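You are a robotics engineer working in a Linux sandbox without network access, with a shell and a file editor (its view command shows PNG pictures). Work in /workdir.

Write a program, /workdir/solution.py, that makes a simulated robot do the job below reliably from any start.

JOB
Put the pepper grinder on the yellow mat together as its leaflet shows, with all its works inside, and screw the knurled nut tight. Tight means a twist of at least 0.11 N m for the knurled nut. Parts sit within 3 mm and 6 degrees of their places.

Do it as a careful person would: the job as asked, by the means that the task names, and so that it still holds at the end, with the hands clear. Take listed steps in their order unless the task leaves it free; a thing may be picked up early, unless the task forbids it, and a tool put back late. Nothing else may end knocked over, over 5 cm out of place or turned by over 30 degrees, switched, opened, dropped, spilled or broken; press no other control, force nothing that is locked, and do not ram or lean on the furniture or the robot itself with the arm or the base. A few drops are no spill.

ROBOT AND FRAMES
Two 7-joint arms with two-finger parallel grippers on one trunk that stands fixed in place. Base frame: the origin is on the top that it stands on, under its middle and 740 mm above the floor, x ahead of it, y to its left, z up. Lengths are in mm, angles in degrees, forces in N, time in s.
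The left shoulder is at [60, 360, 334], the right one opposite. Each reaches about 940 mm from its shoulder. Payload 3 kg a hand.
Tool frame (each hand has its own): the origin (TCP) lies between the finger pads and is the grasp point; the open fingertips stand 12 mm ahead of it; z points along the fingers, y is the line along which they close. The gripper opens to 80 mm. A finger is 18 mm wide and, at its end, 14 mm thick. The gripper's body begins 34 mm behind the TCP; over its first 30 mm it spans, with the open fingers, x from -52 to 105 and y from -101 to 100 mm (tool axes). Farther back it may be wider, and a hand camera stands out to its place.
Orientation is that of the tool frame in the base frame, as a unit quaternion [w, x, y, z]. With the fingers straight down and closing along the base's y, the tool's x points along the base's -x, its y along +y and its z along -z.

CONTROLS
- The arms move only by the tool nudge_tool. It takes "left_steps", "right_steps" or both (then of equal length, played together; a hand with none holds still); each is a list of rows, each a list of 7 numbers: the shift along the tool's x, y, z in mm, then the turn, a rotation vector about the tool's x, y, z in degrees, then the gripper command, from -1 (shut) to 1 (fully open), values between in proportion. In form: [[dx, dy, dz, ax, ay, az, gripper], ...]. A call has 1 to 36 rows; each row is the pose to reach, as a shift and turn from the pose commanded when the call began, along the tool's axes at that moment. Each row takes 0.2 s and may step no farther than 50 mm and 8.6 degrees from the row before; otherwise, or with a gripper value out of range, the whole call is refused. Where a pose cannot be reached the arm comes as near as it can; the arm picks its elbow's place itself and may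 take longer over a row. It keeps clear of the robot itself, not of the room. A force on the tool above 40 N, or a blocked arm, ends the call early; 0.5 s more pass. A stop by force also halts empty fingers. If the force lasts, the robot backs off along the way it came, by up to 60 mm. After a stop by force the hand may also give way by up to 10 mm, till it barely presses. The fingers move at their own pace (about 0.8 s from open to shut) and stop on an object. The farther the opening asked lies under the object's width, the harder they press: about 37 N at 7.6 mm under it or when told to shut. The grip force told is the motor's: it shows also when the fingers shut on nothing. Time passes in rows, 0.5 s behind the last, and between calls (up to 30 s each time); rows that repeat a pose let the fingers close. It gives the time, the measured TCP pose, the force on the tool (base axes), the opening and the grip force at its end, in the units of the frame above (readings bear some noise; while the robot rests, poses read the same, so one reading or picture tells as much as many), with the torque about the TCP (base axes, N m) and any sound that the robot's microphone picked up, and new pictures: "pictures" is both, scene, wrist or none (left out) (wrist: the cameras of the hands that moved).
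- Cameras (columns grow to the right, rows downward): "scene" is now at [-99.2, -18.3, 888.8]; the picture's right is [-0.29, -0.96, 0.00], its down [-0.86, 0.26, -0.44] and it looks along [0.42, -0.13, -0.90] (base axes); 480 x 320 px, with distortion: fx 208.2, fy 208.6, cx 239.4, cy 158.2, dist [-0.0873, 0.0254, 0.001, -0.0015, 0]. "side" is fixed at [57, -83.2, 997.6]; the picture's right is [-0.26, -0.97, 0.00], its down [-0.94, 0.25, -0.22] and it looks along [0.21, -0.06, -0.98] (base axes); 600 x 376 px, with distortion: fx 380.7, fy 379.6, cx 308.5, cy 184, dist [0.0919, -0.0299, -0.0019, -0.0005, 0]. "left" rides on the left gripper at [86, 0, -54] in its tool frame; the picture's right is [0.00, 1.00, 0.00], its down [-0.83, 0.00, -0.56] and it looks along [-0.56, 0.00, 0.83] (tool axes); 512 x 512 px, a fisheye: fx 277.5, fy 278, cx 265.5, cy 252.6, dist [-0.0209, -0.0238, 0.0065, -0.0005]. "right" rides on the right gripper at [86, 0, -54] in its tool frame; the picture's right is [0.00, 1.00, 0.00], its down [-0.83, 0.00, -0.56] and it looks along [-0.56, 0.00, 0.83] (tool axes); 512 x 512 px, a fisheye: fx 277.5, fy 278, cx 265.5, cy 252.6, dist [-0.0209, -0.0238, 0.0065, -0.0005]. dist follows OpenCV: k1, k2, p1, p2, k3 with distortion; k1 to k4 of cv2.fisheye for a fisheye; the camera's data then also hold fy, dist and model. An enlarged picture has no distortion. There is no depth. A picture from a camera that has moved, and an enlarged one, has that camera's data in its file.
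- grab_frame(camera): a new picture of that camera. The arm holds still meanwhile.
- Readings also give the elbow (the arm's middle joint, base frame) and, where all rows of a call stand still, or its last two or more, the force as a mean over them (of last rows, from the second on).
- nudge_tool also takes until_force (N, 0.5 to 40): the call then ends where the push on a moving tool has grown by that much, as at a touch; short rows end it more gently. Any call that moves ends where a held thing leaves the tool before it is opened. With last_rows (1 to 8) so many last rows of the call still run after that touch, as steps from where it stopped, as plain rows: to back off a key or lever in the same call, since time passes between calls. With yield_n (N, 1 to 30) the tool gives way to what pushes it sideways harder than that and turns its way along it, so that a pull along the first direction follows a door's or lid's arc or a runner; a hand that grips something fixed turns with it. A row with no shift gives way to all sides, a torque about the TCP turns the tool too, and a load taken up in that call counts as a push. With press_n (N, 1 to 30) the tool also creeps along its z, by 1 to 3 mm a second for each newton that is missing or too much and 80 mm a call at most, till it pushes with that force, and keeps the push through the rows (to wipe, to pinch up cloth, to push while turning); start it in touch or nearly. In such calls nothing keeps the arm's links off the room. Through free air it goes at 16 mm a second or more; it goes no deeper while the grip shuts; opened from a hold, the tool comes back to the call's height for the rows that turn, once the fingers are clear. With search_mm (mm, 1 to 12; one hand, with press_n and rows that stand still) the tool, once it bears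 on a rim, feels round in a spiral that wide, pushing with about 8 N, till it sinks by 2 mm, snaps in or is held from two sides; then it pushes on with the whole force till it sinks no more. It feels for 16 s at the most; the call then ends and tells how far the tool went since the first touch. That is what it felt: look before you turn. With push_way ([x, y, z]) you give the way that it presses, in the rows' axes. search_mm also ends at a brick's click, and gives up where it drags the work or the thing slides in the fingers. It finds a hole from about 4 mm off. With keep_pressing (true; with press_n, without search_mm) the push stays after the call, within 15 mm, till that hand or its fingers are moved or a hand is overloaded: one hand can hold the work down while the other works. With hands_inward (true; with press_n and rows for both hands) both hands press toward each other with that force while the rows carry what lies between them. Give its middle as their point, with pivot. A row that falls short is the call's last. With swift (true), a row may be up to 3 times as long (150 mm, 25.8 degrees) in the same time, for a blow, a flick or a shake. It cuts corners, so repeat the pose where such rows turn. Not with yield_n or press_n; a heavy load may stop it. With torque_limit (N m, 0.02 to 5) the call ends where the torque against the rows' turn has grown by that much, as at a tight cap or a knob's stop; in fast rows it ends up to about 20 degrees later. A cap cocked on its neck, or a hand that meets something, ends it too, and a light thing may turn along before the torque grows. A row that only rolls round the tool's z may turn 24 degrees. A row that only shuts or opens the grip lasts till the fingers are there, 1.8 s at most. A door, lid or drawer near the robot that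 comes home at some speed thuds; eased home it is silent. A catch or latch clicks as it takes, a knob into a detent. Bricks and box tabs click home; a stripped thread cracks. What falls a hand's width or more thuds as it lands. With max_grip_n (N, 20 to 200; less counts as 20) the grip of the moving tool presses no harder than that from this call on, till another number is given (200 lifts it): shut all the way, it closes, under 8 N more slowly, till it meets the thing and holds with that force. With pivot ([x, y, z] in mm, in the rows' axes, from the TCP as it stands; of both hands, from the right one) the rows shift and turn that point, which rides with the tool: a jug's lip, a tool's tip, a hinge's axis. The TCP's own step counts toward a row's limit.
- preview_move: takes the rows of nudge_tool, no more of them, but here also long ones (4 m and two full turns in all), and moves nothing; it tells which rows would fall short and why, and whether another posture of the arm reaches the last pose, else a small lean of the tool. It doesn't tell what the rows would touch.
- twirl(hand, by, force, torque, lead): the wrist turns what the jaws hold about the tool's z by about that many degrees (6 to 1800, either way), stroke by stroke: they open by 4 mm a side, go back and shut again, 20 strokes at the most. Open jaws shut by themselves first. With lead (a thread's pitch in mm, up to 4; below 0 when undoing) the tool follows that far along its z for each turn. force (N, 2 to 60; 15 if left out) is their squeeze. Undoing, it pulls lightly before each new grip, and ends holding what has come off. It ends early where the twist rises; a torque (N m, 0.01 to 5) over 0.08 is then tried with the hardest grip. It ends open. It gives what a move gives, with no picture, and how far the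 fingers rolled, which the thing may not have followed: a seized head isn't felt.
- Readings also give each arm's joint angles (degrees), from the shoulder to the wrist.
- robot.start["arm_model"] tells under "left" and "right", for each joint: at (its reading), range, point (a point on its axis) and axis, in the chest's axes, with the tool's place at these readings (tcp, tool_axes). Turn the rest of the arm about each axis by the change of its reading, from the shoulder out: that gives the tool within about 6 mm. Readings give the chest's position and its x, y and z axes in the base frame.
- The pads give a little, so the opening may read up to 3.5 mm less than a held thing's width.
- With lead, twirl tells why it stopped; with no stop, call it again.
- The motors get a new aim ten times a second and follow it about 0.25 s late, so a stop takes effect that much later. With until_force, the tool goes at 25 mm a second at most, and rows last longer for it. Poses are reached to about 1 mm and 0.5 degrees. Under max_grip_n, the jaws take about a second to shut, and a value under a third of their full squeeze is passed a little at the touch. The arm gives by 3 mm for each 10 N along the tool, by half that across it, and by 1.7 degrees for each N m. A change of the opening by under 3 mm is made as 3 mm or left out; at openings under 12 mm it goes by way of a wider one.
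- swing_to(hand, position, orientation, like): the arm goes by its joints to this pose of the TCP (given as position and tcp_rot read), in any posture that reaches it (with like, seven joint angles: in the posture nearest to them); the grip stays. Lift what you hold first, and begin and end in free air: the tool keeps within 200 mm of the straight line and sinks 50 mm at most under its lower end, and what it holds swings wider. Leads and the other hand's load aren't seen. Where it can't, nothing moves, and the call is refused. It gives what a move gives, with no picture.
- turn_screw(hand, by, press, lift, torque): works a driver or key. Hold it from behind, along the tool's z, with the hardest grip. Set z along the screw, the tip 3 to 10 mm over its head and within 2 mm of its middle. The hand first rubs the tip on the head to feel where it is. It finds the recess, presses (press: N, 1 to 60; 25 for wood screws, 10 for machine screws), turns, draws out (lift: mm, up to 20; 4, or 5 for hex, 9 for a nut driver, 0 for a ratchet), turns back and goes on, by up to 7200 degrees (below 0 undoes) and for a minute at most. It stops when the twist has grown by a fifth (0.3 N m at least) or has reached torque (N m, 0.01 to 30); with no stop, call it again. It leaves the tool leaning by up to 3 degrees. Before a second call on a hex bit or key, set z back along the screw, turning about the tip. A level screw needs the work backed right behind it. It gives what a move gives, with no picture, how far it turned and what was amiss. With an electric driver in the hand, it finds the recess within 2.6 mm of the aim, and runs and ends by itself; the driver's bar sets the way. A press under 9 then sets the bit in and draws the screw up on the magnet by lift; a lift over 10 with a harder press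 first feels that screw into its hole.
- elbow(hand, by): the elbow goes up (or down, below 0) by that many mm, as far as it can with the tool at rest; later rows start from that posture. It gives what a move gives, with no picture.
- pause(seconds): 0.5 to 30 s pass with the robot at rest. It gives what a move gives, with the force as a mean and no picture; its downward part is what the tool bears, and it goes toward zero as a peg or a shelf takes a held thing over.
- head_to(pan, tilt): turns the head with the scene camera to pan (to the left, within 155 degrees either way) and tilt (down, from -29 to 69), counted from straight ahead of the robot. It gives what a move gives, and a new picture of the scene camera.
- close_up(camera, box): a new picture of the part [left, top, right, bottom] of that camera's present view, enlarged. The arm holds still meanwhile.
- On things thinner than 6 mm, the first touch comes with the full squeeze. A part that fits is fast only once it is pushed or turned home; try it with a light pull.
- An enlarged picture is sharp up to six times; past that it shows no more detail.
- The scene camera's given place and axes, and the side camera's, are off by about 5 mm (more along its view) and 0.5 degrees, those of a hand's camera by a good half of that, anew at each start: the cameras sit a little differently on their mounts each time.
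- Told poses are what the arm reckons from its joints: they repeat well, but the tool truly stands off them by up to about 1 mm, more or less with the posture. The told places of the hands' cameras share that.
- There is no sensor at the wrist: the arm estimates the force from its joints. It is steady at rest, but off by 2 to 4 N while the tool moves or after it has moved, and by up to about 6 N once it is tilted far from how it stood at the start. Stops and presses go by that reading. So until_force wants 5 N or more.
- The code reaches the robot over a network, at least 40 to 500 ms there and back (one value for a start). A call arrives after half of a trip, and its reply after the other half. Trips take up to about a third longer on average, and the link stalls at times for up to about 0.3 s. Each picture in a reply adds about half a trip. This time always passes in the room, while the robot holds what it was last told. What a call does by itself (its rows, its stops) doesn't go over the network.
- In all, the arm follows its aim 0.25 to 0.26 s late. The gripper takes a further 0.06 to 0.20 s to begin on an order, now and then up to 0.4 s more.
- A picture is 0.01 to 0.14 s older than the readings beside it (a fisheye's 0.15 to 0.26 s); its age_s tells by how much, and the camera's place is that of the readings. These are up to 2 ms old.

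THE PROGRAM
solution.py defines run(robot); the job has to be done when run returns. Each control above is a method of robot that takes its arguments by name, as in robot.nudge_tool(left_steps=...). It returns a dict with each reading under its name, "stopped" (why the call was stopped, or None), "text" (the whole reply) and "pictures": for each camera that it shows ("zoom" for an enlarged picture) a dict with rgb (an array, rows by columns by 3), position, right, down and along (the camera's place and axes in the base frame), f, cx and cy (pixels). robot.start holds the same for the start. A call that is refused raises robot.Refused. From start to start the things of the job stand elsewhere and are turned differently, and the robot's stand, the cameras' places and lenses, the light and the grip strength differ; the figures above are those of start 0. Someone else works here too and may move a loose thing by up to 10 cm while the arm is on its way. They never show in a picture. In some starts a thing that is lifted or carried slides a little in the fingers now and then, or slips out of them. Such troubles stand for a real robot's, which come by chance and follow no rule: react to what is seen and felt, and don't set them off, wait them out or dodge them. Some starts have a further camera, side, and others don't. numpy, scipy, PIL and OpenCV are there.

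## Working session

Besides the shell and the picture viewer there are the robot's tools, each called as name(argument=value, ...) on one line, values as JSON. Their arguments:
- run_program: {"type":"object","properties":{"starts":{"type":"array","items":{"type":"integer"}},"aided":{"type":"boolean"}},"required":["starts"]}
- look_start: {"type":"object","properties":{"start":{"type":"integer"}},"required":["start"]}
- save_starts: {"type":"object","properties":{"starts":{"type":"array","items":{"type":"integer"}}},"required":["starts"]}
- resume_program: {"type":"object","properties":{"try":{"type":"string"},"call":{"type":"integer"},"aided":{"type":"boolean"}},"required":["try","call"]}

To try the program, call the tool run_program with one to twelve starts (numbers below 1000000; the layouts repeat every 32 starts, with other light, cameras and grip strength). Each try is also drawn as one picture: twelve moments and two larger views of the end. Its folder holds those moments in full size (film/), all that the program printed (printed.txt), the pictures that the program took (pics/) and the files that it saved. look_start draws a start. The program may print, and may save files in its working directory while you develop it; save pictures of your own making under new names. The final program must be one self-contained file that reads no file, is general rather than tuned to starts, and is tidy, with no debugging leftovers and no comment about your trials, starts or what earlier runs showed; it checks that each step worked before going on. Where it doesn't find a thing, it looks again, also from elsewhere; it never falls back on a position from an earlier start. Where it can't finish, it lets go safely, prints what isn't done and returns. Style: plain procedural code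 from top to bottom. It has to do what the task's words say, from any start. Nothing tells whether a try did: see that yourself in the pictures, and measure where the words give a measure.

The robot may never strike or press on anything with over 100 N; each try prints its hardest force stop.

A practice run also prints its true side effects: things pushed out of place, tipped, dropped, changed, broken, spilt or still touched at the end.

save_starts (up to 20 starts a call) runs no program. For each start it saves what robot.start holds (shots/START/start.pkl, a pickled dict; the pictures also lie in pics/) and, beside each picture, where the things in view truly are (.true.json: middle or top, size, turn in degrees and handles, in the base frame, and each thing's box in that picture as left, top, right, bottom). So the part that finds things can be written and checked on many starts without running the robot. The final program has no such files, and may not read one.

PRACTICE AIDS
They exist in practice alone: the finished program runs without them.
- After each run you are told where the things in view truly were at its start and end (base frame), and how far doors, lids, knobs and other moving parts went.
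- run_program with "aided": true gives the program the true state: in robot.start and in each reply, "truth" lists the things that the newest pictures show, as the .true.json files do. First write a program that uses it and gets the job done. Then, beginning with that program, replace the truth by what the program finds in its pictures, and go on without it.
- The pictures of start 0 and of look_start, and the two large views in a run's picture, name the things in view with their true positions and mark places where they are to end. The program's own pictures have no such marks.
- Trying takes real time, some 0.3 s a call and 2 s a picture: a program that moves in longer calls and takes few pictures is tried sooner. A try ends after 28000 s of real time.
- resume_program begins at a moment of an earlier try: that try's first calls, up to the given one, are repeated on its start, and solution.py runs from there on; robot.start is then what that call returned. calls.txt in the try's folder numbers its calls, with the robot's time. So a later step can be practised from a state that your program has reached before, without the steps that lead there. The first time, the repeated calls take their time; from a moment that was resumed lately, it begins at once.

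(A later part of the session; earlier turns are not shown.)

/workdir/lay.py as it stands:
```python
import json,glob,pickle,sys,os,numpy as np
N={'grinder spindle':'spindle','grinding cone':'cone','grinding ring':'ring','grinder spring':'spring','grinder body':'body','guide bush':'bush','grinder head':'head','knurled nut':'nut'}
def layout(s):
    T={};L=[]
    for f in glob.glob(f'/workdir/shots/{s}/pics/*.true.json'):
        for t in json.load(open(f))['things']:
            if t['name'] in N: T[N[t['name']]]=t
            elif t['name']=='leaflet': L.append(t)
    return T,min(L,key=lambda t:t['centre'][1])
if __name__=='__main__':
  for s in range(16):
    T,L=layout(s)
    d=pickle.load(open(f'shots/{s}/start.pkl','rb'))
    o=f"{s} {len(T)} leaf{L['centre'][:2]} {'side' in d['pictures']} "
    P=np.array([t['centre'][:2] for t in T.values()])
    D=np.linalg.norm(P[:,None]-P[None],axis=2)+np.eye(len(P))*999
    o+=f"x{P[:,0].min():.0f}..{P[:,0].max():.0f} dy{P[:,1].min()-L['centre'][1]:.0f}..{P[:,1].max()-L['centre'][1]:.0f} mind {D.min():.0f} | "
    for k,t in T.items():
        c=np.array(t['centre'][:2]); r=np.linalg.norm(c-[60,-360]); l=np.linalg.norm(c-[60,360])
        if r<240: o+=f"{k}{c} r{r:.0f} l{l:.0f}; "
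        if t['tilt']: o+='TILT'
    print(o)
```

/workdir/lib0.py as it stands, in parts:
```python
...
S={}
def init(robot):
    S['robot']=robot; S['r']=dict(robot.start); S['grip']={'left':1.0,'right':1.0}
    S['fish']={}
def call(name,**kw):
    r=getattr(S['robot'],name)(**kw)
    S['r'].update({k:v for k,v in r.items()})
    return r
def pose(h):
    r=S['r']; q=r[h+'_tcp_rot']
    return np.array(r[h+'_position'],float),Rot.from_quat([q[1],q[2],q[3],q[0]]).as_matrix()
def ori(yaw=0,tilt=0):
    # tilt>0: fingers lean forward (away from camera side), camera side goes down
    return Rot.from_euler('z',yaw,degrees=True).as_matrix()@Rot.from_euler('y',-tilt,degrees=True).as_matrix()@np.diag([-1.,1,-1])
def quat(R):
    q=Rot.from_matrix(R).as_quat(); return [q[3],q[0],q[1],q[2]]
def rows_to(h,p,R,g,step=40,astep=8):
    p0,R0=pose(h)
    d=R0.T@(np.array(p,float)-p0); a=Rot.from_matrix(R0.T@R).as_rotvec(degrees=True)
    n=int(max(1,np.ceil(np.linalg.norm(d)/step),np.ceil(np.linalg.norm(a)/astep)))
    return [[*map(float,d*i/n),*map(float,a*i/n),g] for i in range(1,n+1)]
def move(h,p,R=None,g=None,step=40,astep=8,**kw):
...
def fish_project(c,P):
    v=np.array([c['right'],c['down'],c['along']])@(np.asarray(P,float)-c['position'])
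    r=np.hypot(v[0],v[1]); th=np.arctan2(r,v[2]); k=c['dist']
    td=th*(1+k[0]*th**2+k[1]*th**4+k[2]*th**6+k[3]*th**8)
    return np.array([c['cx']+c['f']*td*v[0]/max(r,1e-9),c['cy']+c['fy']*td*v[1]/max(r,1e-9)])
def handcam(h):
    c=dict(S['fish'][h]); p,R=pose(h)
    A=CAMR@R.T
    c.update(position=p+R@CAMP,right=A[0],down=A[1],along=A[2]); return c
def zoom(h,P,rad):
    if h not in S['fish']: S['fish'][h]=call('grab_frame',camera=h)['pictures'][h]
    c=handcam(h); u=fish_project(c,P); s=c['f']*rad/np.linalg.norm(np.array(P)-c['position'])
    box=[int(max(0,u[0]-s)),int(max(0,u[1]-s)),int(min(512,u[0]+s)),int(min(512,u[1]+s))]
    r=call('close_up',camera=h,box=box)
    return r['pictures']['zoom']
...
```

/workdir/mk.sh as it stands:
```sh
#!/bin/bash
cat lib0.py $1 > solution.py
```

View /workdir/m.png

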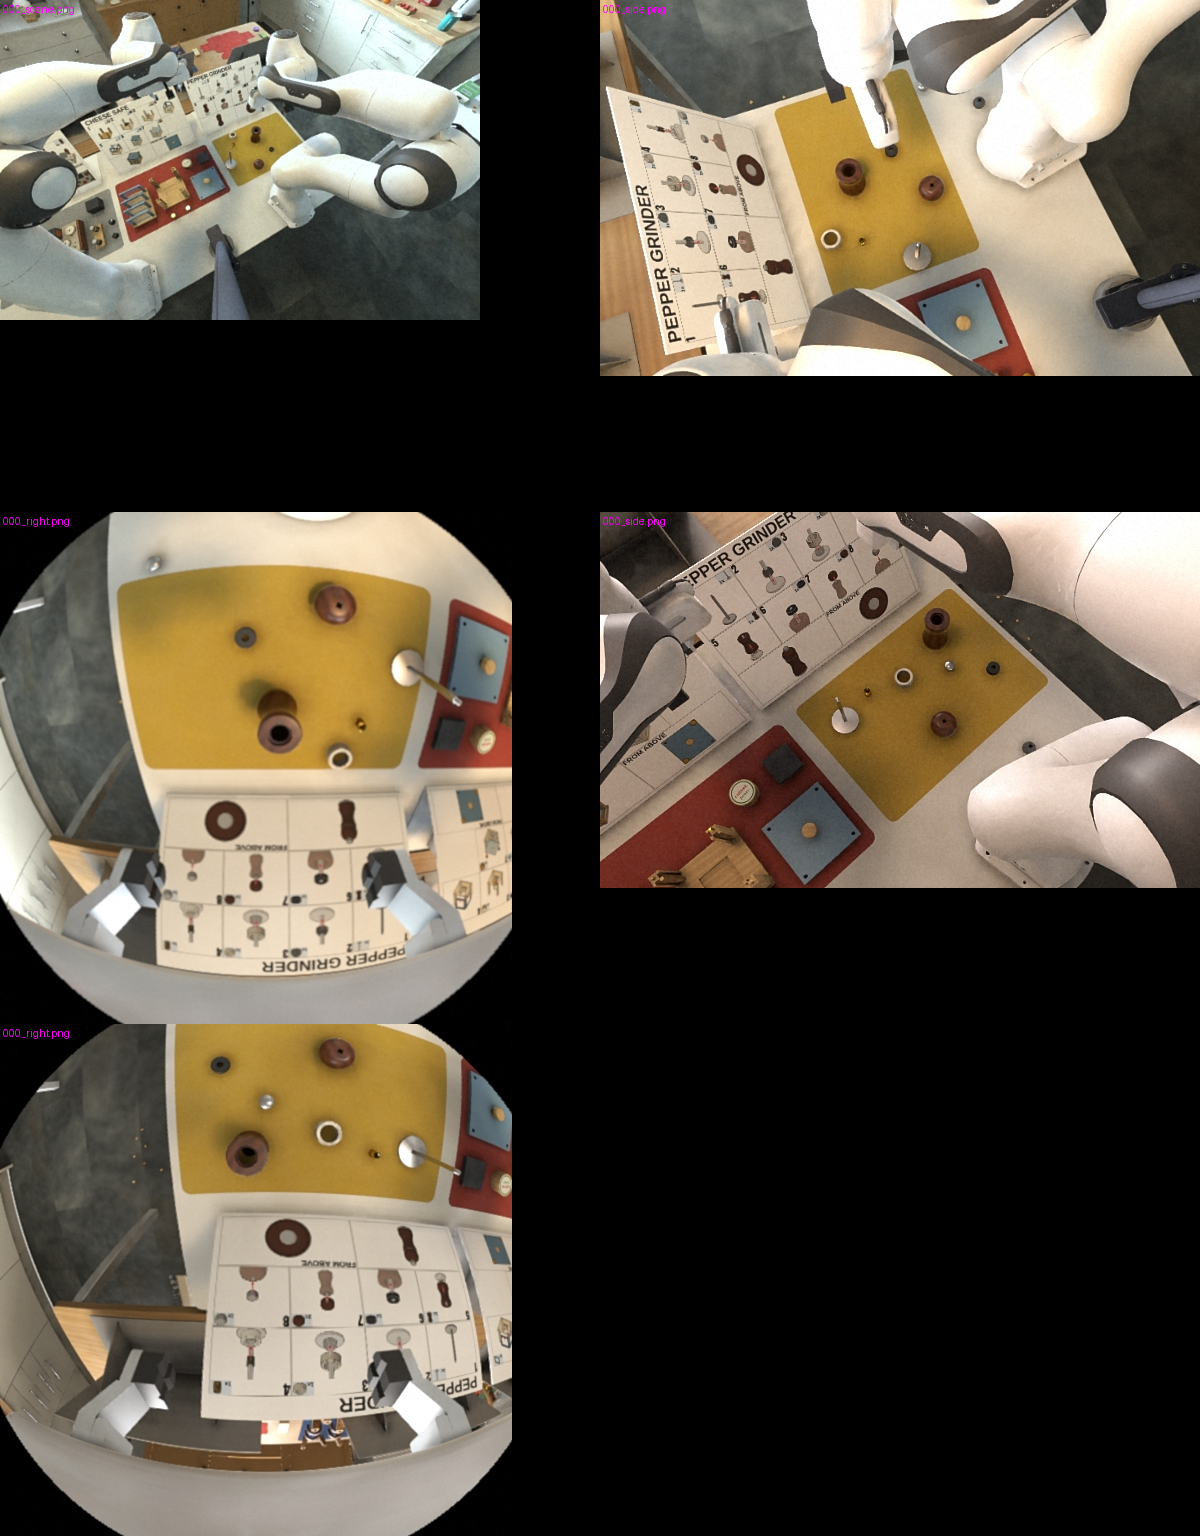

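```bash
cd /workdir; cat > kin.py <<'E'
def chain(bot, hand, q):
    """Joint points, joint axes, TCP and tool axes (base frame) for each row of joint angles."""
    model = bot.model[hand]
    q = np.atleast_2d(q)
    rot = np.tile(bot.chest_axes, (len(q), 1, 1))
    shift = np.tile(bot.chest, (len(q), 1))
    points, axes = [], []
    for i in range(7):
        point, axis = np.array(model["point"][i]), np.array(model["axis"][i])
        points.append(rot @ point + shift)
        axes.append(rot @ axis)
        turn = Rot.from_rotvec(np.outer(q[:, i] - model["at"][i], axis), degrees=True).as_matrix()
        shift = shift + np.einsum("nij,nj->ni", rot, point - turn @ point)
        rot = rot @ turn
    tcp = rot @ np.array(model["tcp"]) + shift
    return np.stack(points, 1), np.stack(axes, 1), tcp, rot @ np.array(model["tool_axes"]).T


def strain(bot, hand, q):
    """How awkward postures are (twisted links, joints near their ends), and its gradient."""
    low, high = np.array(bot.model[hand]["range"]).T
    twist = np.array([0, 0, 1 / 60, 0, 1 / 90, 0, 0]) ** 2
    under, over = np.maximum(0, low + 18 - q) / 10, np.maximum(0, q - high + 18) / 10
    return (twist * q ** 2 + under ** 2 + over ** 2).sum(1), 2 * twist * q + (over - under) / 5


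def solve_joints(bot, hand, q, position, rot, rounds=60):
    """Brings each row of joint angles to the pose; tells which rows got there."""
    low, high = np.array(bot.model[hand]["range"]).T
    q = np.atleast_2d(q).astype(float)
    for k in range(rounds):
        points, axes, tcp, tool = chain(bot, hand, q)
        miss = np.hstack([(position - tcp) / 300, Rot.from_matrix(rot @ tool.transpose(0, 2, 1)).as_rotvec()])
        jac = np.concatenate([np.cross(axes, tcp[:, None] - points) / 300, axes], 2).transpose(0, 2, 1)
        ease = np.radians(np.clip(-60 * strain(bot, hand, q)[1], -6, 6)) * (k < rounds - 10)
        want = miss - np.einsum("nij,nj->ni", jac, ease)
        gram = jac @ jac.transpose(0, 2, 1) + 1e-3 * np.eye(6)
        step = np.degrees(ease + np.einsum("nji,nj->ni", jac, np.linalg.solve(gram, want[..., None])[..., 0]))
        step /= np.maximum(1, np.abs(step).max(1, keepdims=True) / 20)
        q = np.clip(q + step, low + 2, high - 2)
    return q, np.abs(miss).max(1) < 0.003


def postures(bot, hand, position, rot):
    """The distinct postures that reach a pose, the easiest first."""
    model = bot.model[hand]
    away = position - bot.chest - model["point"][0]
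    facing = np.degrees(np.arctan2(away[1], away[0])) * model["axis"][0][2]
    seeds = [[facing + swing, 20, -swing, 130, wrist, 30, roll]
             for swing in (0, 45, -45) for wrist in (0, 75, -75, 150, -150) for roll in (-150, -45, 60)]
    q, reached = solve_joints(bot, hand, seeds, position, rot)
    q = q[reached]
    found = []
    for one in q[np.argsort(strain(bot, hand, q)[0])]:
        if all(np.abs(one - other).max() > 30 for other in found):
            found.append(one)
    return found
E
cat > tk.py <<'E'
exec(open('lib0.py').read()); exec(open('kin.py').read())
import types,time
d=pickle.load(open('shots/15/start.pkl','rb'))
bot=types.SimpleNamespace(model=d['arm_model'],chest=np.array(d['chest position']),chest_axes=np.array(d['chest axes']).T)
for q,p in (([38.1, 7.4, 7.6, 159.2, -4.4, 13.6, 49.8],[320.0, -84.2, 75.3]),([-44.0, -48.8, 118.1, 159.8, 99.1, 42.3, 72.8],[266.6, -145.2, 12.8])):
    print(chain(bot,'right',q)[2],p)
np.set_printoptions(precision=0)
for P,yaw,t in (([400,-200,13],0,0),([400,-200,150],120,0),([300,-360,13],0,0),([300,-360,200],0,0),([280,-360,13],180,0),([250,-331,20],0,0),([250,-331,20],180,15),([250,-331,20],0,-15),([84,-478,14],-78+180,25),([84,-478,14],-78+180,35),([133,-478,14],-58+180,20),([133,-478,14],-58,-45)):
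    t0=time.time(); Q=postures(bot,'right',np.array(P,float),ori(yaw,t))
    print(P,yaw,t,round(time.time()-t0,2))
    for q in Q[:4]: print('   ',q,'%.1f'%strain(bot,'right',q[None])[0][0],chain(bot,'right',q)[0][0,[3,5]].ravel())
E
python3 tk.py
```

```text
[[319.99 -83.78  75.42]] [320.0, -84.2, 75.3]
[[ 266.36 -145.26   12.63]] [266.6, -145.2, 12.8]
[400, -200, 13] 0 0 0.03
    [ 23.  21.   1. 157.  -5.   2.  29.] 0.0 [ 233. -284.  600.  323. -243.  220.]
    [ 37.  21.  -5. 155.  30.   4.   3.] 0.1 [ 217. -250.  598.  312. -204.  220.]
    [  4.  22.  12. 154. -45.   6.  59.] 0.3 [ 254. -331.  596.  355. -275.  220.]
    [  41.   36.  -23.  127. -144.  -23. -192.] 3.4 [ 267. -222.  546.  486. -218.  220.]
[400, -200, 150] 120 0 0.03
    [ 26.  -8.  -1. 161.  -0.  28. -94.] 0.2 [  93. -346.  659.  321. -238.  357.]
    [  -1.   -9.   29.  160.   10.   28. -101.] 0.4 [  81. -321.  658.  317. -228.  357.]
    [-81.  36.  98. 156. -56.  45. -56.] 3.0 [ 167. -522.  597.  361. -279.  357.]
[300, -360, 13] 0 0 0.03
    [ 20.  20.  -1. 161. 116.   0. -97.] 1.9 [ 233. -299.  604.  311. -273.  220.]
    [ -19.   20.   -0.  160. -117.   -0.   98.] 1.9 [ 234. -420.  604.  312. -447.  220.]
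    [  -1.   23.   -5.  151. -162.   -6. -203.] 7.3 [ 259. -370.  593.  381. -395.  220.]
[300, -360, 200] 0 0 0.03
[280, -360, 13] 180 0 0.03
    [ 21.  19.  -2. 161. 127.   1.  72.] 2.3 [ 232. -298.  605.  308. -277.  220.]
    [ -22.   19.    3.  161. -127.    1.  -73.] 2.3 [ 231. -424.  605.  306. -444.  220.]
[250, -331, 20] 0 0 0.03
    [  28.   17.   -2.  163.  140.    1. -114.] 3.0 [ 213. -282.  612.  285. -250.  227.]
    [ -45.   18.   27.  169. -121.    9.  102.] 3.7 [ 204. -450.  613.  269. -417.  227.]
    [   3.   18.   -2.  160. -162.   -2. -197.] 6.3 [ 238. -354.  608.  334. -357.  227.]
[250, -331, 20] 180 15 0.04
    [  26.   29.  -28.  152. -142.  -21.  -39.] 3.1 [ 274. -300.  573.  370. -386.  202.]
    [-19.  31.  34. 152. 142. -21.  51.] 3.2 [ 283. -387.  571.  357. -263.  206.]
[250, -331, 20] 0 -15 0.03
    [ -22.   32.   38.  153.  137.  -22. -123.] 3.3 [ 284. -396.  569.  350. -257.  208.]
    [  13.   28.  -11.  149. -162.  -19. -195.] 6.2 [ 278. -326.  575.  386. -354.  198.]
[84, -478, 14] 102 25 0.03
    [-99.  35.  28. 156. 144. -22.  44.] 3.3 [  62. -604.  552.  174. -607.  175.]
    [ -58.   35.  -28.  156. -144.  -22.  -44.] 3.3 [ 155. -585.  552.   55. -633.  175.]
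[84, -478, 14] 102 35 0.03
    [  10.  -40. -122.  171.  -69.   55. -136.] 7.0 [-160. -471.  548.   38. -556.  220.]
[133, -478, 14] 122 20 0.03
    [-78.  32.  30. 157. 140. -19.  49.] 2.9 [ 146. -574.  565.  256. -549.  189.]
    [ -38.   32.  -30.  157. -140.  -19.  -49.] 2.9 [ 214. -532.  565.  143. -619.  189.]
[133, -478, 14] -58 -45 0.03
    [-59.  17.   1. 168.  -1.  40.   0.] 1.3 [ 149. -507.  612.  177. -550.  223.]
    [-28.  19. -23. 167.  17.  42. -12.] 1.4 [ 200. -471.  608.  194. -541.  221.]
    [-90.  19.  24. 167. -18.  42.  13.] 1.4 [  94. -536.  607.  162. -561.  221.]
    [  3.  28. -44. 165.  38.  49. -27.] 1.6 [ 265. -408.  584.  216. -534.  216.]
```

```bash
cd /workdir; cat lib0.py kin.py > lib1.py; cat >> lib1.py <<'E'
import types
def mkbot(robot):
    d=robot.start
    return types.SimpleNamespace(model=d['arm_model'],chest=np.array(d['chest position']),chest_axes=np.array(d['chest axes']).T)
def swing(bot,h,p,R,q=None,verbose=False):
    p=np.array(p,float)
    if q is None:
        Q=postures(bot,h,p,R)
        if not Q: print('no ik',p); return None
        q=Q[0]
    t0=S['r']['time_s']; q0=np.array(S['r'][h+'_joint angles'])
    try:
        r=call('swing_to',hand=h,position=[float(v) for v in p],orientation=[float(v) for v in quat(R)],like=[float(v) for v in q])
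    except S['robot'].Refused as e:
        print('refused',p,e); return None
    if verbose: print('swing',p,'dt %.1f'%(r['time_s']-t0),'dq %.0f'%np.abs(q-q0).max(),'off',np.array(r[h+'_joint angles'])-q,pose(h)[0]-p,r['stopped'],r['text'].split('time_s')[0])
    return r
E
sed -i 's/lib0/lib1/' mk.sh; python3 -c "
from lay import *
T,L=layout(14)
for k,t in T.items(): print(k,t['centre'],t['yaw'])"
cat > e5.py <<'E'
def run(robot):
    init(robot); bot=mkbot(robot)
    T={t['name']:t for t in robot.start['truth']}
    swing(bot,'left',[350,330,400],ori(0),verbose=True)
    swing(bot,'right',[420,-250,280],ori(0),verbose=True)
    swing(bot,'right',[420,-250,280],ori(90),verbose=True)
    swing(bot,'right',[420,-250,280],ori(180),verbose=True)
    swing(bot,'right',[420,-250,280],ori(-80),verbose=True)
    swing(bot,'right',[420,-250,270],ori(-80),verbose=True)
    swing(bot,'right',[420,-250,280],ori(0),verbose=True)
    # fine positioning
    for tgt,yaw in (([420,-250,200],0),([420.3,-250,200],0),([420.3,-250.3,200],0),([420.3,-250.3,195],0),([420.3,-250.3,190],0),([420.3,-250.3,180],0),([420.3,-250.3,185],0),([420.3,-250.3,185],30)):
        for i in range(3):
            r=move('right',tgt,ori(yaw),step=10)
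            p,R=pose('right')
            print(tgt,p-tgt,Rot.from_matrix(R@ori(yaw).T).as_rotvec(degrees=True),r['right_ft_force'],r['right_wrist_torque'],r['right_joint angles'])
    for i in range(4):
        r=call('grab_frame',camera='right'); c=r['pictures']['right']; p,R=pose('right')
        print(R.T@(c['position']-p),np.array([c['right'],c['down'],c['along']])@R*100,list(r.keys()))
    for i in range(3):
        r=call('pause',seconds=0.5); print(r['right_position'],r['right_tcp_rot'],r['right_ft_force'],r['right_mean force'],r['right_wrist_torque'])
    swing(bot,'right',[420,-250,280],ori(0),verbose=True)
    # end poses inside things: is the room seen?
    b=T['grinder body']['centre']
    swing(bot,'right',[640,-200,200],ori(0),verbose=True) if False else None
    t=robot.preview_move(right_steps=rows_to('right',[b[0],b[1],20],ori(0),1)[-1:])['text']; print(t)
E
./mk.sh e5.py
```

```text
spindle [467.0, -200.0, 67.0] -18.0
cone [362.0, -141.0, 9.0] 144.0
ring [279.0, -173.0, 9.0] 59.0
spring [285.0, -269.0, 10.0] 138.0
body [465.0, -74.0, 43.0] 87.0
bush [337.0, -89.0, 6.0] 99.0
head [369.0, -308.0, 18.0] -91.0
nut [365.0, -371.0, 9.0] -119.0
```

run_program(starts=[14], aided=true)

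```text
start 14: the program ran to its end; ended at 49 s after 40 calls; force stops 0; side effects: none; picture: runs/007_start14/film.png
truly, at the start (base frame, mm): grinder spindle middle [467.0, -200.0, 67.0], turned -18.0 degrees; grinding cone middle [362.0, -141.0, 9.0], turned 144.0 degrees; grinding ring middle [279.0, -173.0, 9.0], turned 59.0 degrees; grinder spring middle [285.0, -269.0, 10.0], turned 138.0 degrees; grinder body middle [465.0, -74.0, 43.0], turned 87.0 degrees; guide bush middle [337.0, -89.0, 6.0], turned 99.0 degrees; grinder head middle [369.0, -308.0, 18.0], turned -91.0 degrees; knurled nut middle [365.0, -371.0, 9.0], turned -119.0 degrees; leaflet middle [640.0, -197.0, 133.0], turned -90.0 degrees; cheese slate middle [425.0, 95.0, 7.0], turned -90.0 degrees; goat cheese box middle [425.0, 180.0, 14.0], turned -80.0 degrees
truly, at the end (base frame, mm): grinder spindle middle [467.0, -200.0, 67.0], turned -18.0 degrees; grinding cone middle [362.0, -141.0, 9.0], turned 144.0 degrees; grinding ring middle [279.0, -173.0, 9.0], turned 59.0 degrees; grinder spring middle [285.0, -269.0, 10.0], turned 138.0 degrees; grinder body middle [465.0, -74.0, 43.0], turned 87.0 degrees; guide bush middle [337.0, -89.0, 6.0], turned 99.0 degrees; grinder head middle [369.0, -308.0, 18.0], turned -91.0 degrees; knurled nut middle [365.0, -371.0, 9.0], turned -119.0 degrees; leaflet middle [640.0, -197.0, 133.0], turned -90.0 degrees; gauze panel middle [346.0, 450.0, 48.0], turned -90.0 degrees; gauze panel middle [388.0, 450.0, 48.0], turned -90.0 degrees; gauze panel middle [304.0, 450.0, 48.0], turned -90.0 degrees; cheese safe frame middle [328.0, 295.0, 57.0], turned -90.0 degrees; gauze panel middle [262.0, 450.0, 48.0],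 turned -90.0 degrees; panel holder middle [325.0, 450.0, 9.0], turned -90.0 degrees; thumb nut middle [219.0, 330.0, 8.0], turned -90.0 degrees
1.9, -1.1, -1.1] [0.3, -0.01, 0.01] [16.8, -15.2, 0.1, 159.5, 0.0, 35.3, 17.0]
[420.3, -250.3, 190] [ 0.4  0.  -0.1] [-0.23  0.34 -0.11] [1.9, -1.4, -0.7] [0.3, 0.03, 0.02] [16.8, -14.9, 0.2, 159.0, -0.1, 36.2, 17.2]
[420.3, -250.3, 180] [-0.8 -0.3  0.3] [ 0.11 -0.34  0.46] [2.3, -1.0, 0.1] [0.19, 0.17, 0.06] [16.9, -13.7, 0.1, 160.0, 0.0, 33.5, 16.5]
[420.3, -250.3, 180] [ 0.6  0.2 -0.2] [-0.34  0.46 -0.11] [2.7, -1.0, -0.2] [0.2, 0.17, 0.03] [16.7, -13.1, 0.3, 159.2, -0.1, 34.3, 17.2]
[420.3, -250.3, 180] [ 0.1  0.4 -0.7] [ 0.23  0.23 -0.11] [2.7, -0.2, 0.6] [0.21, 0.2, 0.01] [16.9, -13.2, 0.0, 159.6, 0.5, 33.8, 16.6]
[420.3, -250.3, 185] [-0.2 -0.2  0.5] [ 0.   -0.23 -0.11] [2.1, -0.6, -0.8] [0.16, 0.19, -0.01] [16.7, -14.5, 0.2, 159.7, 0.0, 34.5, 17.0]
[420.3, -250.3, 185] [-0.1 -0.1  0.5] [ 0.   -0.23 -0.11] [2.1, -0.6, -0.9] [0.15, 0.2, -0.01] [16.7, -14.4, 0.2, 159.7, 0.1, 34.5, 17.0]
[420.3, -250.3, 185] [-0.1 -0.2 -0.9] [0.23 0.34 0.46] [1.8, -0.9, -1.1] [0.12, 0.15, 0.05] [16.9, -14.1, -0.1, 159.5, 0.5, 34.8, 16.0]
[420.3, -250.3, 185] [ 0.  -0.1 -0.1] [-0.22 -0.06  0.02] [1.2, -0.7, -0.8] [0.08, 0.1, 0.02] [20.5, -14.3, -3.8, 159.5, -2.1, 34.8, -11.5]
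[420.3, -250.3, 185] [ 0.  -0.2  0. ] [-0.22 -0.06 -0.2 ] [1.2, -0.8, -0.9] [0.09, 0.08, 0.03] [20.4, -14.3, -3.8, 159.5, -2.1, 34.8, -11.3]
[420.3, -250.3, 185] [0.2 0.3 0.4] [ 0.28 -0.16 -0.2 ] [0.6, -1.8, 0.2] [0.14, 0.02, 0.0] [20.6, -14.4, -4.0, 159.7, -1.5, 34.5, -11.8]
[ 86.36   0.21 -54.92] [[ -0.08 100.     0.18]
 [-82.63   0.03 -56.32]
 [-56.31  -0.19  82.64]] ['stopped', 'text', 'taken', 'truth', 'pictures']
[ 86.36   0.21 -54.92] [[ -0.07 100.     0.18]
 [-82.63   0.04 -56.31]
 [-56.3   -0.2   82.65]] ['stopped', 'text', 'taken', 'truth', 'pictures']
[ 86.36   0.21 -54.92] [[ -0.07 100.     0.18]
 [-82.64   0.05 -56.3 ]
 [-56.3   -0.2   82.65]] ['stopped', 'text', 'taken', 'truth', 'pictures']
[ 86.36   0.21 -54.92] [[ -0.06 100.01   0.19]
 [-82.64   0.05 -56.31]
 [-56.3   -0.2   82.65]] ['stopped', 'text', 'taken', 'truth', 'pictures']
[420.4, -250.0, 185.4] [0.002, -0.257, 0.966, 0.002] [0.7, -1.7, 0.0] [0.64, -1.78, 0.1] [0.14, 0.0, 0.01]
[420.4, -250.0, 185.4] [0.002, -0.257, 0.966, 0.002] [0.6, -1.8, 0.1] [0.66, -1.79, 0.09] [0.16, 0.01, 0.01]
[420.4, -250.0, 185.4] [0.002, -0.257, 0.966, 0.002] [0.6, -1.7, 0.1] [0.66, -1.79, 0.09] [0.13, -0.01, 0.02]
swing [ 420. -250.  280.] dt 1.5 dq 29 off [-1.74 -0.01  1.64 -0.04  1.15  0.15 -0.92] [ 0.1 -0.3  0. ] None 
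every row is in reach
```

```bash
cd /workdir; cat $(ls -d runs/* | tail -1)/printed.txt | head -20
```

```text
swing [350. 330. 400.] dt 2.8 dq 69 off [-0.12 -0.33  0.13  0.15  0.02 -0.02 -0.08] [-0.6  0.   0.3] None 
swing [ 420. -250.  280.] dt 2.0 dq 42 off [-0.44 -0.01  0.54 -0.04  0.15  0.15 -0.02] [-0.1  0.4 -0.1] None 
swing [ 420. -250.  280.] dt 3.0 dq 90 off [ 0.49  0.1  -0.5  -0.15 -0.15  0.15  0.12] [ 0.   0.2 -0.4] None 
swing [ 420. -250.  280.] dt 2.9 dq 90 off [ 1.38 -0.01 -1.37 -0.04 -0.7  -0.05  0.55] [ 0.1  0.1 -0.2] None 
swing [ 420. -250.  280.] dt 7.0 dq 260 off [-1.06 -0.02  1.16  0.06  0.47 -0.05 -0.11] [ 0.  -0.1  0. ] None 
swing [ 420. -250.  270.] dt 0.9 dq 2 off [-1.43  0.02  1.44  0.03  0.63 -0.05 -0.33] [ 0.2  0.  -0.2] None 
swing [ 420. -250.  280.] dt 2.7 dq 80 off [-0.24 -0.01  0.14 -0.04  0.35  0.05 -0.32] [ 0.  -0.1  0.1] None 
[420, -250, 200] [0.5 0.1 0.3] [-0.46 -0.23 -0.11] [1.1, -2.2, -1.6] [0.35, 0.24, 0.06] [16.8, -16.6, 0.3, 158.9, -0.5, 37.7, 17.6]
[420, -250, 200] [-0.5  0.4  0.1] [0.34 0.11 0.46] [1.0, -1.5, -1.6] [0.32, 0.22, 0.02] [17.1, -16.7, -0.2, 159.0, 0.4, 37.8, 16.3]
[420, -250, 200] [ 0.2 -0.5 -0.4] [ 0.34  0.11 -0.11] [1.3, -0.5, -1.2] [0.17, 0.19, -0.02] [17.0, -16.6, -0.2, 159.0, 0.4, 37.7, 16.7]
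[420.3, -250, 200] [-0.2 -0.3 -0.4] [-0.34 -0.23 -0.11] [1.5, -1.1, -1.1] [0.15, 0.18, 0.0] [16.7, -16.6, 0.3, 159.1, -0.5, 37.5, 17.6]
[420.3, -250, 200] [0.2 0.5 0.7] [-0.23  0.34 -0.11] [1.9, -0.8, -1.9] [0.12, 0.27, -0.03] [16.9, -16.5, 0.2, 158.6, -0.1, 38.3, 17.3]
[420.3, -250, 200] [-0.4 -0.6 -0.6] [ 0.11 -0.34 -0.11] [2.6, 0.1, -0.4] [0.11, 0.26, -0.07] [16.9, -16.8, 0.1, 159.3, 0.0, 37.1, 17.0]
[420.3, -250.3, 200] [0.2 0.6 0.4] [0.34 0.11 0.34] [2.4, -0.4, -0.1] [0.02, 0.23, -0.09] [17.1, -16.6, -0.2, 158.8, 0.4, 37.8, 16.2]
[420.3, -250.3, 200] [-0.1 -0.6  0.2] [-0.23  0.34 -0.11] [2.5, -0.1, -0.2] [0.1, 0.29, -0.09] [16.8, -16.6, 0.1, 158.7, -0.2, 38.2, 17.1]
[420.3, -250.3, 200] [0.  0.7 0.3] [-0.34 -0.23 -0.11] [1.9, -0.9, 0.0] [0.08, 0.13, -0.14] [16.7, -16.6, 0.4, 158.9, -0.5, 37.6, 17.6]
[420.3, -250.3, 195] [ 0.3 -0.4 -0.9] [ 0.11 -0.34 -0.11] [1.0, -1.2, -0.4] [0.16, 0.08, -0.03] [16.8, -15.8, 0.0, 159.4, 0.0, 36.1, 16.9]
[420.3, -250.3, 195] [-0.4 -0.4  0.1] [0.34 0.23 0.34] [0.1, -2.3, -1.0] [0.34, -0.03, -0.04] [17.0, -15.9, -0.2, 159.2, 0.4, 36.9, 16.1]
[420.3, -250.3, 195] [1.  0.6 0.5] [-0.23  0.34 -0.11] [1.4, -1.2, -1.6] [0.2, 0.1, 0.11] [16.8, -15.6, 0.2, 158.7, -0.1, 37.2, 17.2]
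[420.3, -250.3, 190] [-0.8 -0.5 -0.5] [ 0.11 -0.34 -0.11] [1.6, -0.2, -0.6] [0.19, 0.04, 0.09] [16.8, -15.3, 0.1, 159.8, 0.0, 35.2, 17.0]
```

```bash
cd /workdir; cat > e6.py <<'E'
def run(robot):
    init(robot); bot=mkbot(robot)
    swing(bot,'left',[350,330,400],ori(0))
    swing(bot,'right',[400,-150,280],ori(30))
    C=[np.array([400,-150,280.]),ori(30)]
    def rep(tag):
        p,R=pose('right'); r=S['r']
        print('%-22s'%tag,C[1].T@(p-C[0]),Rot.from_matrix(C[1].T@R).as_rotvec(degrees=True),r['right_ft_force'],r['right_wrist_torque'],r['right_joint angles'],r['time_s'])
    def rel(d,n=1,a=(0,0,0),hold=0,**kw):
        d=np.array(d,float); a=np.array(a,float)
        rows=[[*map(float,d*min(i,n)/n),*map(float,a*min(i,n)/n),1] for i in range(1,n+1+hold)]
        call('nudge_tool',right_steps=rows,**kw)
        C[0]=C[0]+C[1]@d; C[1]=C[1]@Rot.from_rotvec(a,degrees=True).as_matrix()
        rep(f'{d} {a[2]} n{n} h{hold}')
    rep('swing')
    rel([0,0,0]); rel([0,0,0],hold=4)
    rel([0,0,60],3); rel([0,0,0],hold=4); rel([0,0,10],2); rel([0,0,10],2); rel([0,0,2]); rel([0,0,2]); rel([0,0,2]);rel([0,0,5],5);
    for i in range(4): rel([0.3,0,0])
    for i in range(4): rel([-0.3,0,0])
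    for i in range(4): rel([0,0.3,0])
    for i in range(4): rel([0,-0.3,0])
    for i in range(3): rel([0.3,0,3],3)
    for i in range(3): rel([0,0.3,3],3)
    for i in range(3): rel([-0.3,-0.3,3],3)
    rel([0,0,-10],2);rel([0,0,5],2);rel([0,0,5],2,hold=5)
    for d in ([0,0,0],[0.3,0,0],[0.3,0,0],[0,0.3,0],[0,0.3,0],[-0.3,-0.3,0],[0,0,-3],[0,0,-3]):
        C[0]=C[0]+d
        swing(bot,'right',C[0],C[1],q=np.array(S['r']['right_joint angles'])); rep('sw'+str(d))
E
./mk.sh e6.py; cat > last.sh <<'E'
ls -d runs/* | tail -${1:-1} | head -1
E
chmod +x last.sh
```

```text
(no output)
```

run_program(starts=[14], aided=true)

```text
start 14: the program ran to its end; ended at 52 s after 48 calls; force stops 0; side effects: none; picture: runs/008_start14/film.png
truly, at the start (base frame, mm): grinder spindle middle [467.0, -200.0, 67.0], turned -18.0 degrees; grinding cone middle [362.0, -141.0, 9.0], turned 144.0 degrees; grinding ring middle [279.0, -173.0, 9.0], turned 59.0 degrees; grinder spring middle [285.0, -269.0, 10.0], turned 138.0 degrees; grinder body middle [465.0, -74.0, 43.0], turned 87.0 degrees; guide bush middle [337.0, -89.0, 6.0], turned 99.0 degrees; grinder head middle [369.0, -308.0, 18.0], turned -91.0 degrees; knurled nut middle [365.0, -371.0, 9.0], turned -119.0 degrees; leaflet middle [640.0, -197.0, 133.0], turned -90.0 degrees; cheese slate middle [425.0, 95.0, 7.0], turned -90.0 degrees; goat cheese box middle [425.0, 180.0, 14.0], turned -80.0 degrees
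truly, at the end (base frame, mm): grinder spindle middle [467.0, -200.0, 67.0], turned -18.0 degrees; grinding cone middle [362.0, -141.0, 9.0], turned 144.0 degrees; grinding ring middle [279.0, -173.0, 9.0], turned 59.0 degrees; grinder spring middle [285.0, -269.0, 10.0], turned 138.0 degrees; grinder body middle [465.0, -74.0, 43.0], turned 87.0 degrees; guide bush middle [337.0, -89.0, 6.0], turned 99.0 degrees; grinder head middle [369.0, -308.0, 18.0], turned -91.0 degrees; knurled nut middle [365.0, -371.0, 9.0], turned -119.0 degrees; leaflet middle [640.0, -197.0, 133.0], turned -90.0 degrees; cheese slate middle [425.0, 95.0, 7.0], turned -90.0 degrees; cheese safe roof middle [290.0, 132.0, 16.0], turned -90.0 degrees; goat cheese box middle [425.0, 180.0, 14.0], turned -80.0 degrees; gauze panel middle [346.0, 450.0, 48.0], turned -90.0 degrees; gauze panel middle [388.0, 450.0, 48.0], turned -90.0 degrees; gauze panel middle [304.0, 450.0, 48.0], turned -90.0 degrees; cheese safe frame middle [328.0, 295.0, 57.0], turned -90.0 degrees
0.22 -0.23 -0.3 ] [-0.03  0.11 -0.02] [0.6, 0.2, 1.2] [0.03, 0.02, 0.01] [33.4, -9.3, -1.7, 155.9, -0.6, 33.5, 2.1] 35.2
[0.  0.3 3. ] 0.0 n3 h0 [-0.16 -0.29  0.  ] [-0.03  0.11 -0.02] [1.1, 0.0, 0.5] [0.01, 0.08, 0.03] [33.4, -8.8, -1.7, 155.9, -0.5, 33.0, 2.1] 36.4
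[0.  0.3 3. ] 0.0 n3 h0 [ 0.21 -0.03 -0.1 ] [ 0.    0.   -0.02] [1.5, -0.2, 1.5] [0.04, 0.16, -0.01] [33.4, -8.3, -1.6, 156.1, -0.5, 32.3, 2.2] 37.6
[-0.3 -0.3  3. ] 0.0 n3 h0 [ 0.09 -0.2   0.4 ] [-0.03  0.11 -0.02] [1.8, -0.2, 1.4] [0.06, 0.26, 0.02] [33.3, -7.7, -1.6, 156.1, -0.5, 31.8, 2.1] 38.9
[-0.3 -0.3  3. ] 0.0 n3 h0 [ 0.01 -0.24  0.6 ] [-0.03  0.11 -0.02] [2.5, 0.1, 0.4] [-0.05, 0.5, 0.0] [33.3, -7.2, -1.7, 156.1, -0.5, 31.2, 2.1] 40.1
[-0.3 -0.3  3. ] 0.0 n3 h0 [0.07 0.27 0.3 ] [ 0.    0.   -0.02] [2.2, 0.1, 0.2] [0.09, 0.4, -0.09] [33.3, -6.7, -1.6, 156.1, -0.4, 30.6, 2.0] 41.3
[  0.   0. -10.] 0.0 n2 h0 [ 0.62  0.13 -0.1 ] [ 0.    0.   -0.02] [1.2, 0.5, -0.9] [-0.02, 0.15, -0.12] [33.2, -8.4, -1.6, 155.9, -0.5, 32.5, 2.1] 42.3
[0. 0. 5.] 0.0 n2 h0   [0.48 0.16 0.3 ] [-0.03  0.11 -0.02] [0.2, -0.6, 0.8] [0.04, 0.09, -0.03] [33.2, -7.5, -1.6, 156.0, -0.5, 31.6, 2.0] 43.4
[0. 0. 5.] 0.0 n2 h5   [ 0.5  -0.06 -0.1 ] [ 0.    0.   -0.02] [0.1, -0.9, -0.1] [0.16, 0.02, -0.01] [33.2, -6.8, -1.5, 156.1, -0.4, 30.7, 2.0] 45.4
sw[0, 0, 0]            [ 0.5  -0.06  0.  ] [ 0.    0.   -0.02] [0.2, -0.9, -0.2] [0.14, 0.03, -0.02] [33.2, -6.8, -1.5, 156.1, -0.4, 30.7, 2.0] 46.2
sw[0.3, 0, 0]          [-0.15 -0.55  0.  ] [ 0.    0.   -0.02] [0.1, -1.1, -0.4] [0.13, 0.04, -0.07] [33.2, -6.7, -1.6, 156.0, -0.4, 30.7, 1.9] 47.1
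sw[0.3, 0, 0]          [ 0.36 -0.02 -0.1 ] [ 0.    0.   -0.02] [0.1, -1.3, -0.5] [0.16, 0.06, -0.04] [33.2, -6.7, -1.6, 156.1, -0.4, 30.7, 2.0] 47.9
sw[0, 0.3, 0]          [-0.05  0.09 -0.2 ] [ 0.    0.   -0.02] [0.5, -0.4, -0.8] [0.07, 0.11, -0.07] [33.2, -6.6, -1.5, 156.0, -0.4, 30.7, 2.0] 48.7
sw[0, 0.3, 0]          [ 0.24 -0.21 -0.2 ] [ 0.    0.   -0.02] [0.6, -0.5, -0.6] [0.07, 0.09, -0.08] [33.2, -6.6, -1.5, 156.0, -0.4, 30.7, 2.0] 49.5
sw[-0.3, -0.3, 0]      [-0.17 -0.1  -0.2 ] [ 0.    0.   -0.02] [0.7, -0.5, -0.6] [0.06, 0.13, -0.08] [33.2, -6.6, -1.5, 156.0, -0.4, 30.7, 2.0] 50.4
sw[0, 0, -3]           [-0.17 -0.1  -0.4 ] [ 0.    0.   -0.02] [0.3, -0.2, -0.5] [0.0, 0.04, 0.01] [33.2, -6.2, -1.5, 156.0, -0.4, 30.2, 2.0] 51.2
sw[0, 0, -3]           [-0.35 -0.2   0.  ] [-0.03  0.11 -0.02] [-0.3, 0.1, 1.3] [-0.09, 0.04, 0.02] [33.2, -5.5, -1.5, 156.0, -0.4, 29.6, 2.0] 52.0
```

```bash
cd /workdir; cat $(./last.sh)/printed.txt | head -32
```

```text
swing                  [-0.25  0.43 -0.1 ] [0.   0.   0.34] [2.3, -0.5, -0.2] [0.06, 0.14, -0.05] [33.8, -22.0, -2.0, 149.8, -0.9, 52.2, 2.8] 5.3
[0. 0. 0.] 0.0 n1 h0   [-0.13  0.62  0.  ] [ 0.    0.   -0.02] [2.2, -0.4, -0.3] [0.07, 0.15, -0.02] [33.8, -22.0, -2.0, 149.9, -1.0, 52.1, 2.5] 6.1
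[0. 0. 0.] 0.0 n1 h4   [-0.13  0.62  0.  ] [ 0.    0.   -0.02] [2.3, -0.4, -0.4] [0.1, 0.16, -0.03] [33.8, -22.0, -2.0, 149.9, -1.0, 52.2, 2.5] 7.9
[ 0.  0. 60.] 0.0 n3 h0 [-0.01  0.22 -0.2 ] [-0.03  0.11 -0.02] [1.8, -2.5, 1.4] [0.29, 0.1, 0.15] [33.5, -15.4, -1.9, 153.9, -0.8, 41.5, 2.3] 9.1
[0. 0. 0.] 0.0 n1 h4   [ 0.16  0.32 -0.2 ] [ 0.    0.   -0.02] [1.9, -2.6, 1.1] [0.34, 0.12, 0.11] [33.5, -15.4, -1.9, 154.0, -0.8, 41.5, 2.3] 10.7
[ 0.  0. 10.] 0.0 n2 h0 [ 0.26  0.15 -0.2 ] [ 0.    0.   -0.02] [1.4, -1.4, 0.4] [0.02, 0.15, 0.06] [33.5, -14.1, -1.8, 154.5, -0.8, 39.6, 2.3] 11.8
[ 0.  0. 10.] 0.0 n2 h0 [-0.24  0.21  0.3 ] [ 0.    0.   -0.02] [1.5, -0.3, 1.2] [0.14, 0.1, 0.04] [33.5, -12.5, -1.8, 154.9, -0.7, 37.7, 2.2] 12.8
[0. 0. 2.] 0.0 n1 h0   [0.04 0.14 0.5 ] [ 0.    0.   -0.02] [0.8, -0.3, 0.8] [0.12, 0.09, 0.01] [33.5, -12.3, -1.8, 155.0, -0.7, 37.3, 2.2] 13.6
[0. 0. 2.] 0.0 n1 h0   [-0.19  0.12 -0.2 ] [-0.03  0.11 -0.02] [1.4, 0.5, 0.2] [0.0, 0.17, -0.01] [33.5, -12.0, -1.8, 155.0, -0.7, 37.1, 2.2] 14.5
[0. 0. 2.] 0.0 n1 h0   [ 0.12  0.19 -0.2 ] [-0.03  0.11 -0.02] [2.1, 0.5, 0.0] [0.0, 0.15, 0.01] [33.5, -11.7, -1.8, 155.1, -0.7, 36.7, 2.2] 15.5
[0. 0. 5.] 0.0 n5 h0   [-0.29  0.3  -0.5 ] [ 0.    0.   -0.02] [1.4, -0.2, 1.0] [0.12, 0.06, 0.01] [33.4, -11.0, -1.8, 155.2, -0.6, 35.8, 2.2] 17.1
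[0.3 0.  0. ] 0.0 n1 h0 [-0.45  0.26  0.5 ] [ 0.    0.   -0.02] [1.8, -0.1, -0.1] [0.06, 0.04, -0.02] [33.4, -10.9, -1.8, 155.3, -0.6, 35.6, 2.2] 17.9
[0.3 0.  0. ] 0.0 n1 h0 [ 0.2  -0.58  0.7 ] [ 0.    0.   -0.02] [1.9, -0.3, -0.6] [0.1, 0.13, -0.07] [33.4, -11.0, -1.8, 155.4, -0.7, 35.6, 2.1] 18.8
[0.3 0.  0. ] 0.0 n1 h0 [-0.1  -0.58  0.7 ] [ 0.    0.   -0.02] [2.0, -0.2, -0.7] [0.07, 0.12, -0.05] [33.4, -11.0, -1.8, 155.4, -0.7, 35.6, 2.1] 19.6
[0.3 0.  0. ] 0.0 n1 h0 [0.11 0.53 0.5 ] [ 0.    0.   -0.02] [2.5, -0.4, -0.6] [0.11, 0.16, -0.11] [33.4, -11.1, -1.8, 155.5, -0.7, 35.6, 2.2] 20.4
[-0.3  0.   0. ] 0.0 n1 h0 [0.33 0.48 0.5 ] [ 0.    0.   -0.02] [2.4, -0.3, -0.7] [0.1, 0.16, -0.09] [33.4, -11.1, -1.8, 155.5, -0.6, 35.6, 2.2] 21.3
[-0.3  0.   0. ] 0.0 n1 h0 [0.63 0.48 0.5 ] [ 0.    0.   -0.02] [2.5, -0.5, -0.7] [0.12, 0.17, -0.1] [33.4, -11.1, -1.8, 155.5, -0.6, 35.6, 2.2] 22.1
[-0.3  0.   0. ] 0.0 n1 h0 [ 0.09 -0.47 -0.5 ] [ 0.    0.   -0.02] [1.9, -1.1, -0.1] [0.18, 0.13, -0.09] [33.4, -11.1, -1.8, 155.4, -0.7, 35.8, 2.1] 22.9
[-0.3  0.   0. ] 0.0 n1 h0 [-0.46  0.2  -0.3 ] [-0.03  0.11 -0.02] [2.2, -1.1, -0.1] [0.16, 0.22, -0.13] [33.4, -11.0, -1.8, 155.2, -0.6, 35.8, 2.2] 23.7
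[0.  0.3 0. ] 0.0 n1 h0 [-0.46 -0.1  -0.3 ] [ 0.    0.   -0.02] [2.1, -1.2, -0.1] [0.17, 0.23, -0.11] [33.4, -11.0, -1.8, 155.2, -0.6, 35.8, 2.2] 24.6
[0.  0.3 0. ] 0.0 n1 h0 [-0.46 -0.4  -0.3 ] [ 0.    0.   -0.02] [2.2, -1.1, -0.1] [0.16, 0.24, -0.13] [33.4, -11.0, -1.8, 155.2, -0.6, 35.8, 2.2] 25.4
[0.  0.3 0. ] 0.0 n1 h0 [ 0.58 -0.1  -0.4 ] [ 0.    0.   -0.02] [2.1, -1.9, -0.5] [0.19, 0.27, -0.12] [33.5, -11.1, -1.7, 155.4, -0.6, 35.8, 2.3] 26.2
[0.  0.3 0. ] 0.0 n1 h0 [ 0.49 -0.45 -0.4 ] [ 0.    0.   -0.02] [2.3, -1.8, -0.5] [0.18, 0.28, -0.14] [33.5, -11.1, -1.7, 155.4, -0.6, 35.8, 2.3] 27.0
[ 0.  -0.3  0. ] 0.0 n1 h0 [ 0.49 -0.15 -0.4 ] [ 0.    0.   -0.02] [2.3, -1.8, -0.5] [0.2, 0.3, -0.13] [33.5, -11.1, -1.7, 155.4, -0.6, 35.8, 2.3] 27.8
[ 0.  -0.3  0. ] 0.0 n1 h0 [ 0.49  0.15 -0.4 ] [ 0.    0.   -0.02] [2.3, -1.7, -0.4] [0.17, 0.28, -0.13] [33.5, -11.1, -1.7, 155.4, -0.6, 35.8, 2.3] 28.6
[ 0.  -0.3  0. ] 0.0 n1 h0 [-0.22 -0.31 -0.2 ] [ 0.    0.   -0.02] [2.0, -2.0, -0.5] [0.14, 0.25, -0.1] [33.4, -11.0, -1.8, 155.2, -0.6, 35.8, 2.2] 29.5
[ 0.  -0.3  0. ] 0.0 n1 h0 [-0.14  0.04 -0.2 ] [ 0.    0.   -0.02] [1.9, -1.9, -0.5] [0.13, 0.26, -0.1] [33.4, -11.0, -1.8, 155.2, -0.6, 35.8, 2.2] 30.3
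[0.3 0.  3. ] 0.0 n3 h0 [-0.08  0.01 -0.3 ] [-0.03  0.11 -0.02] [1.6, -1.6, 0.3] [0.17, 0.19, -0.07] [33.4, -10.6, -1.8, 155.4, -0.6, 35.2, 2.1] 31.5
[0.3 0.  3. ] 0.0 n3 h0 [-0.69 -0.05  0.4 ] [ 0.    0.   -0.02] [2.4, -0.7, 1.3] [0.1, 0.22, -0.02] [33.4, -10.0, -1.8, 155.5, -0.6, 34.5, 2.1] 32.8
[0.3 0.  3. ] 0.0 n3 h0 [ 0.04 -0.03  0.6 ] [ 0.    0.   -0.02] [1.1, -0.7, 1.5] [0.17, 0.06, 0.03] [33.4, -9.7, -1.7, 155.8, -0.6, 34.0, 2.1] 34.0
[0.  0.3 3. ] 0.0 n3 h0 [ 0.22 -0.23 -0.3 ] [-0.03  0.11 -0.02] [0.6, 0.2, 1.2] [0.03, 0.02, 0.01] [33.4, -9.3, -1.7, 155.9, -0.6, 33.5, 2.1] 35.2
[0.  0.3 3. ] 0.0 n3 h0 [-0.16 -0.29  0.  ] [-0.03  0.11 -0.02] [1.1, 0.0, 0.5] [0.01, 0.08, 0.03] [33.4, -8.8, -1.7, 155.9, -0.5, 33.0, 2.1] 36.4
```

```bash
cd /workdir; cat > e7.py <<'E'
N={'grinder spindle':'spindle','grinding cone':'cone','grinding ring':'ring','grinder spring':'spring','grinder body':'body','guide bush':'bush','grinder head':'head','knurled nut':'nut'}
def run(robot):
    init(robot); bot=mkbot(robot)
    T={N[t['name']]:t for t in robot.start['truth'] if t['name'] in N}
    swing(bot,'left',[350,330,400],ori(0))
    swing(bot,'right',[400,-200,300],ori(0))
    D=[]
    def shot(k,P,rad):
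        z=zoom('right',P,rad); D.append(dict(part=k,pic=z,pose=pose('right'),true=T[k]))
    C=np.array([400,-230.])
    for yaw,p in ((0,[420,-200,170]),(0,[400,-330,170]),(90,[380,-250,170]),(90,[380,-80,170]),(180,[340,-150,170]),(180,[380,-300,170]),(-80,[380,-200,170]),(-80,[370,-350,170]),(0,[480,-120,170])):
        if swing(bot,'right',[p[0],p[1],230],ori(yaw)) is None: continue
        move('right',p,ori(yaw))
        for k,t in T.items():
            P=np.array(t['centre'],float)
            c=handcam('right') if 'right' in S['fish'] else None
            if c is None: zoom('right',P,50); c=handcam('right')
            u=fish_project(c,P)
            if not(60<u[0]<450 and 50<u[1]<310): continue
            if k=='spindle':
                shot(k,[P[0],P[1],3],36)
                u=fish_project(c,[P[0],P[1],125])
                if 50<u[0]<460 and 50<u[1]<400: shot(k,[P[0],P[1],125],18)
            else: shot(k,P,{'body':60,'head':36}.get(k,30))
        move('right',[p[0],p[1],230],ori(yaw))
    # spindle top from close by
    P=np.array(T['spindle']['centre'],float); P[2]=125
    for yaw in (-20,25,70,115):
        R=ori(yaw)
        for off in (0,40,80):
            p=np.array([P[0],P[1],160])-R[:,0]*off
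            if off==0: swing(bot,'right',p+[0,0,60],R)
            move('right',p,R)
            shot('spindle',P,18)
        move('right',p+[0,0,60],R)
    pickle.dump(D,open('geo.pkl','wb'))
E
./mk.sh e7.py
```

```text
(no output)
```

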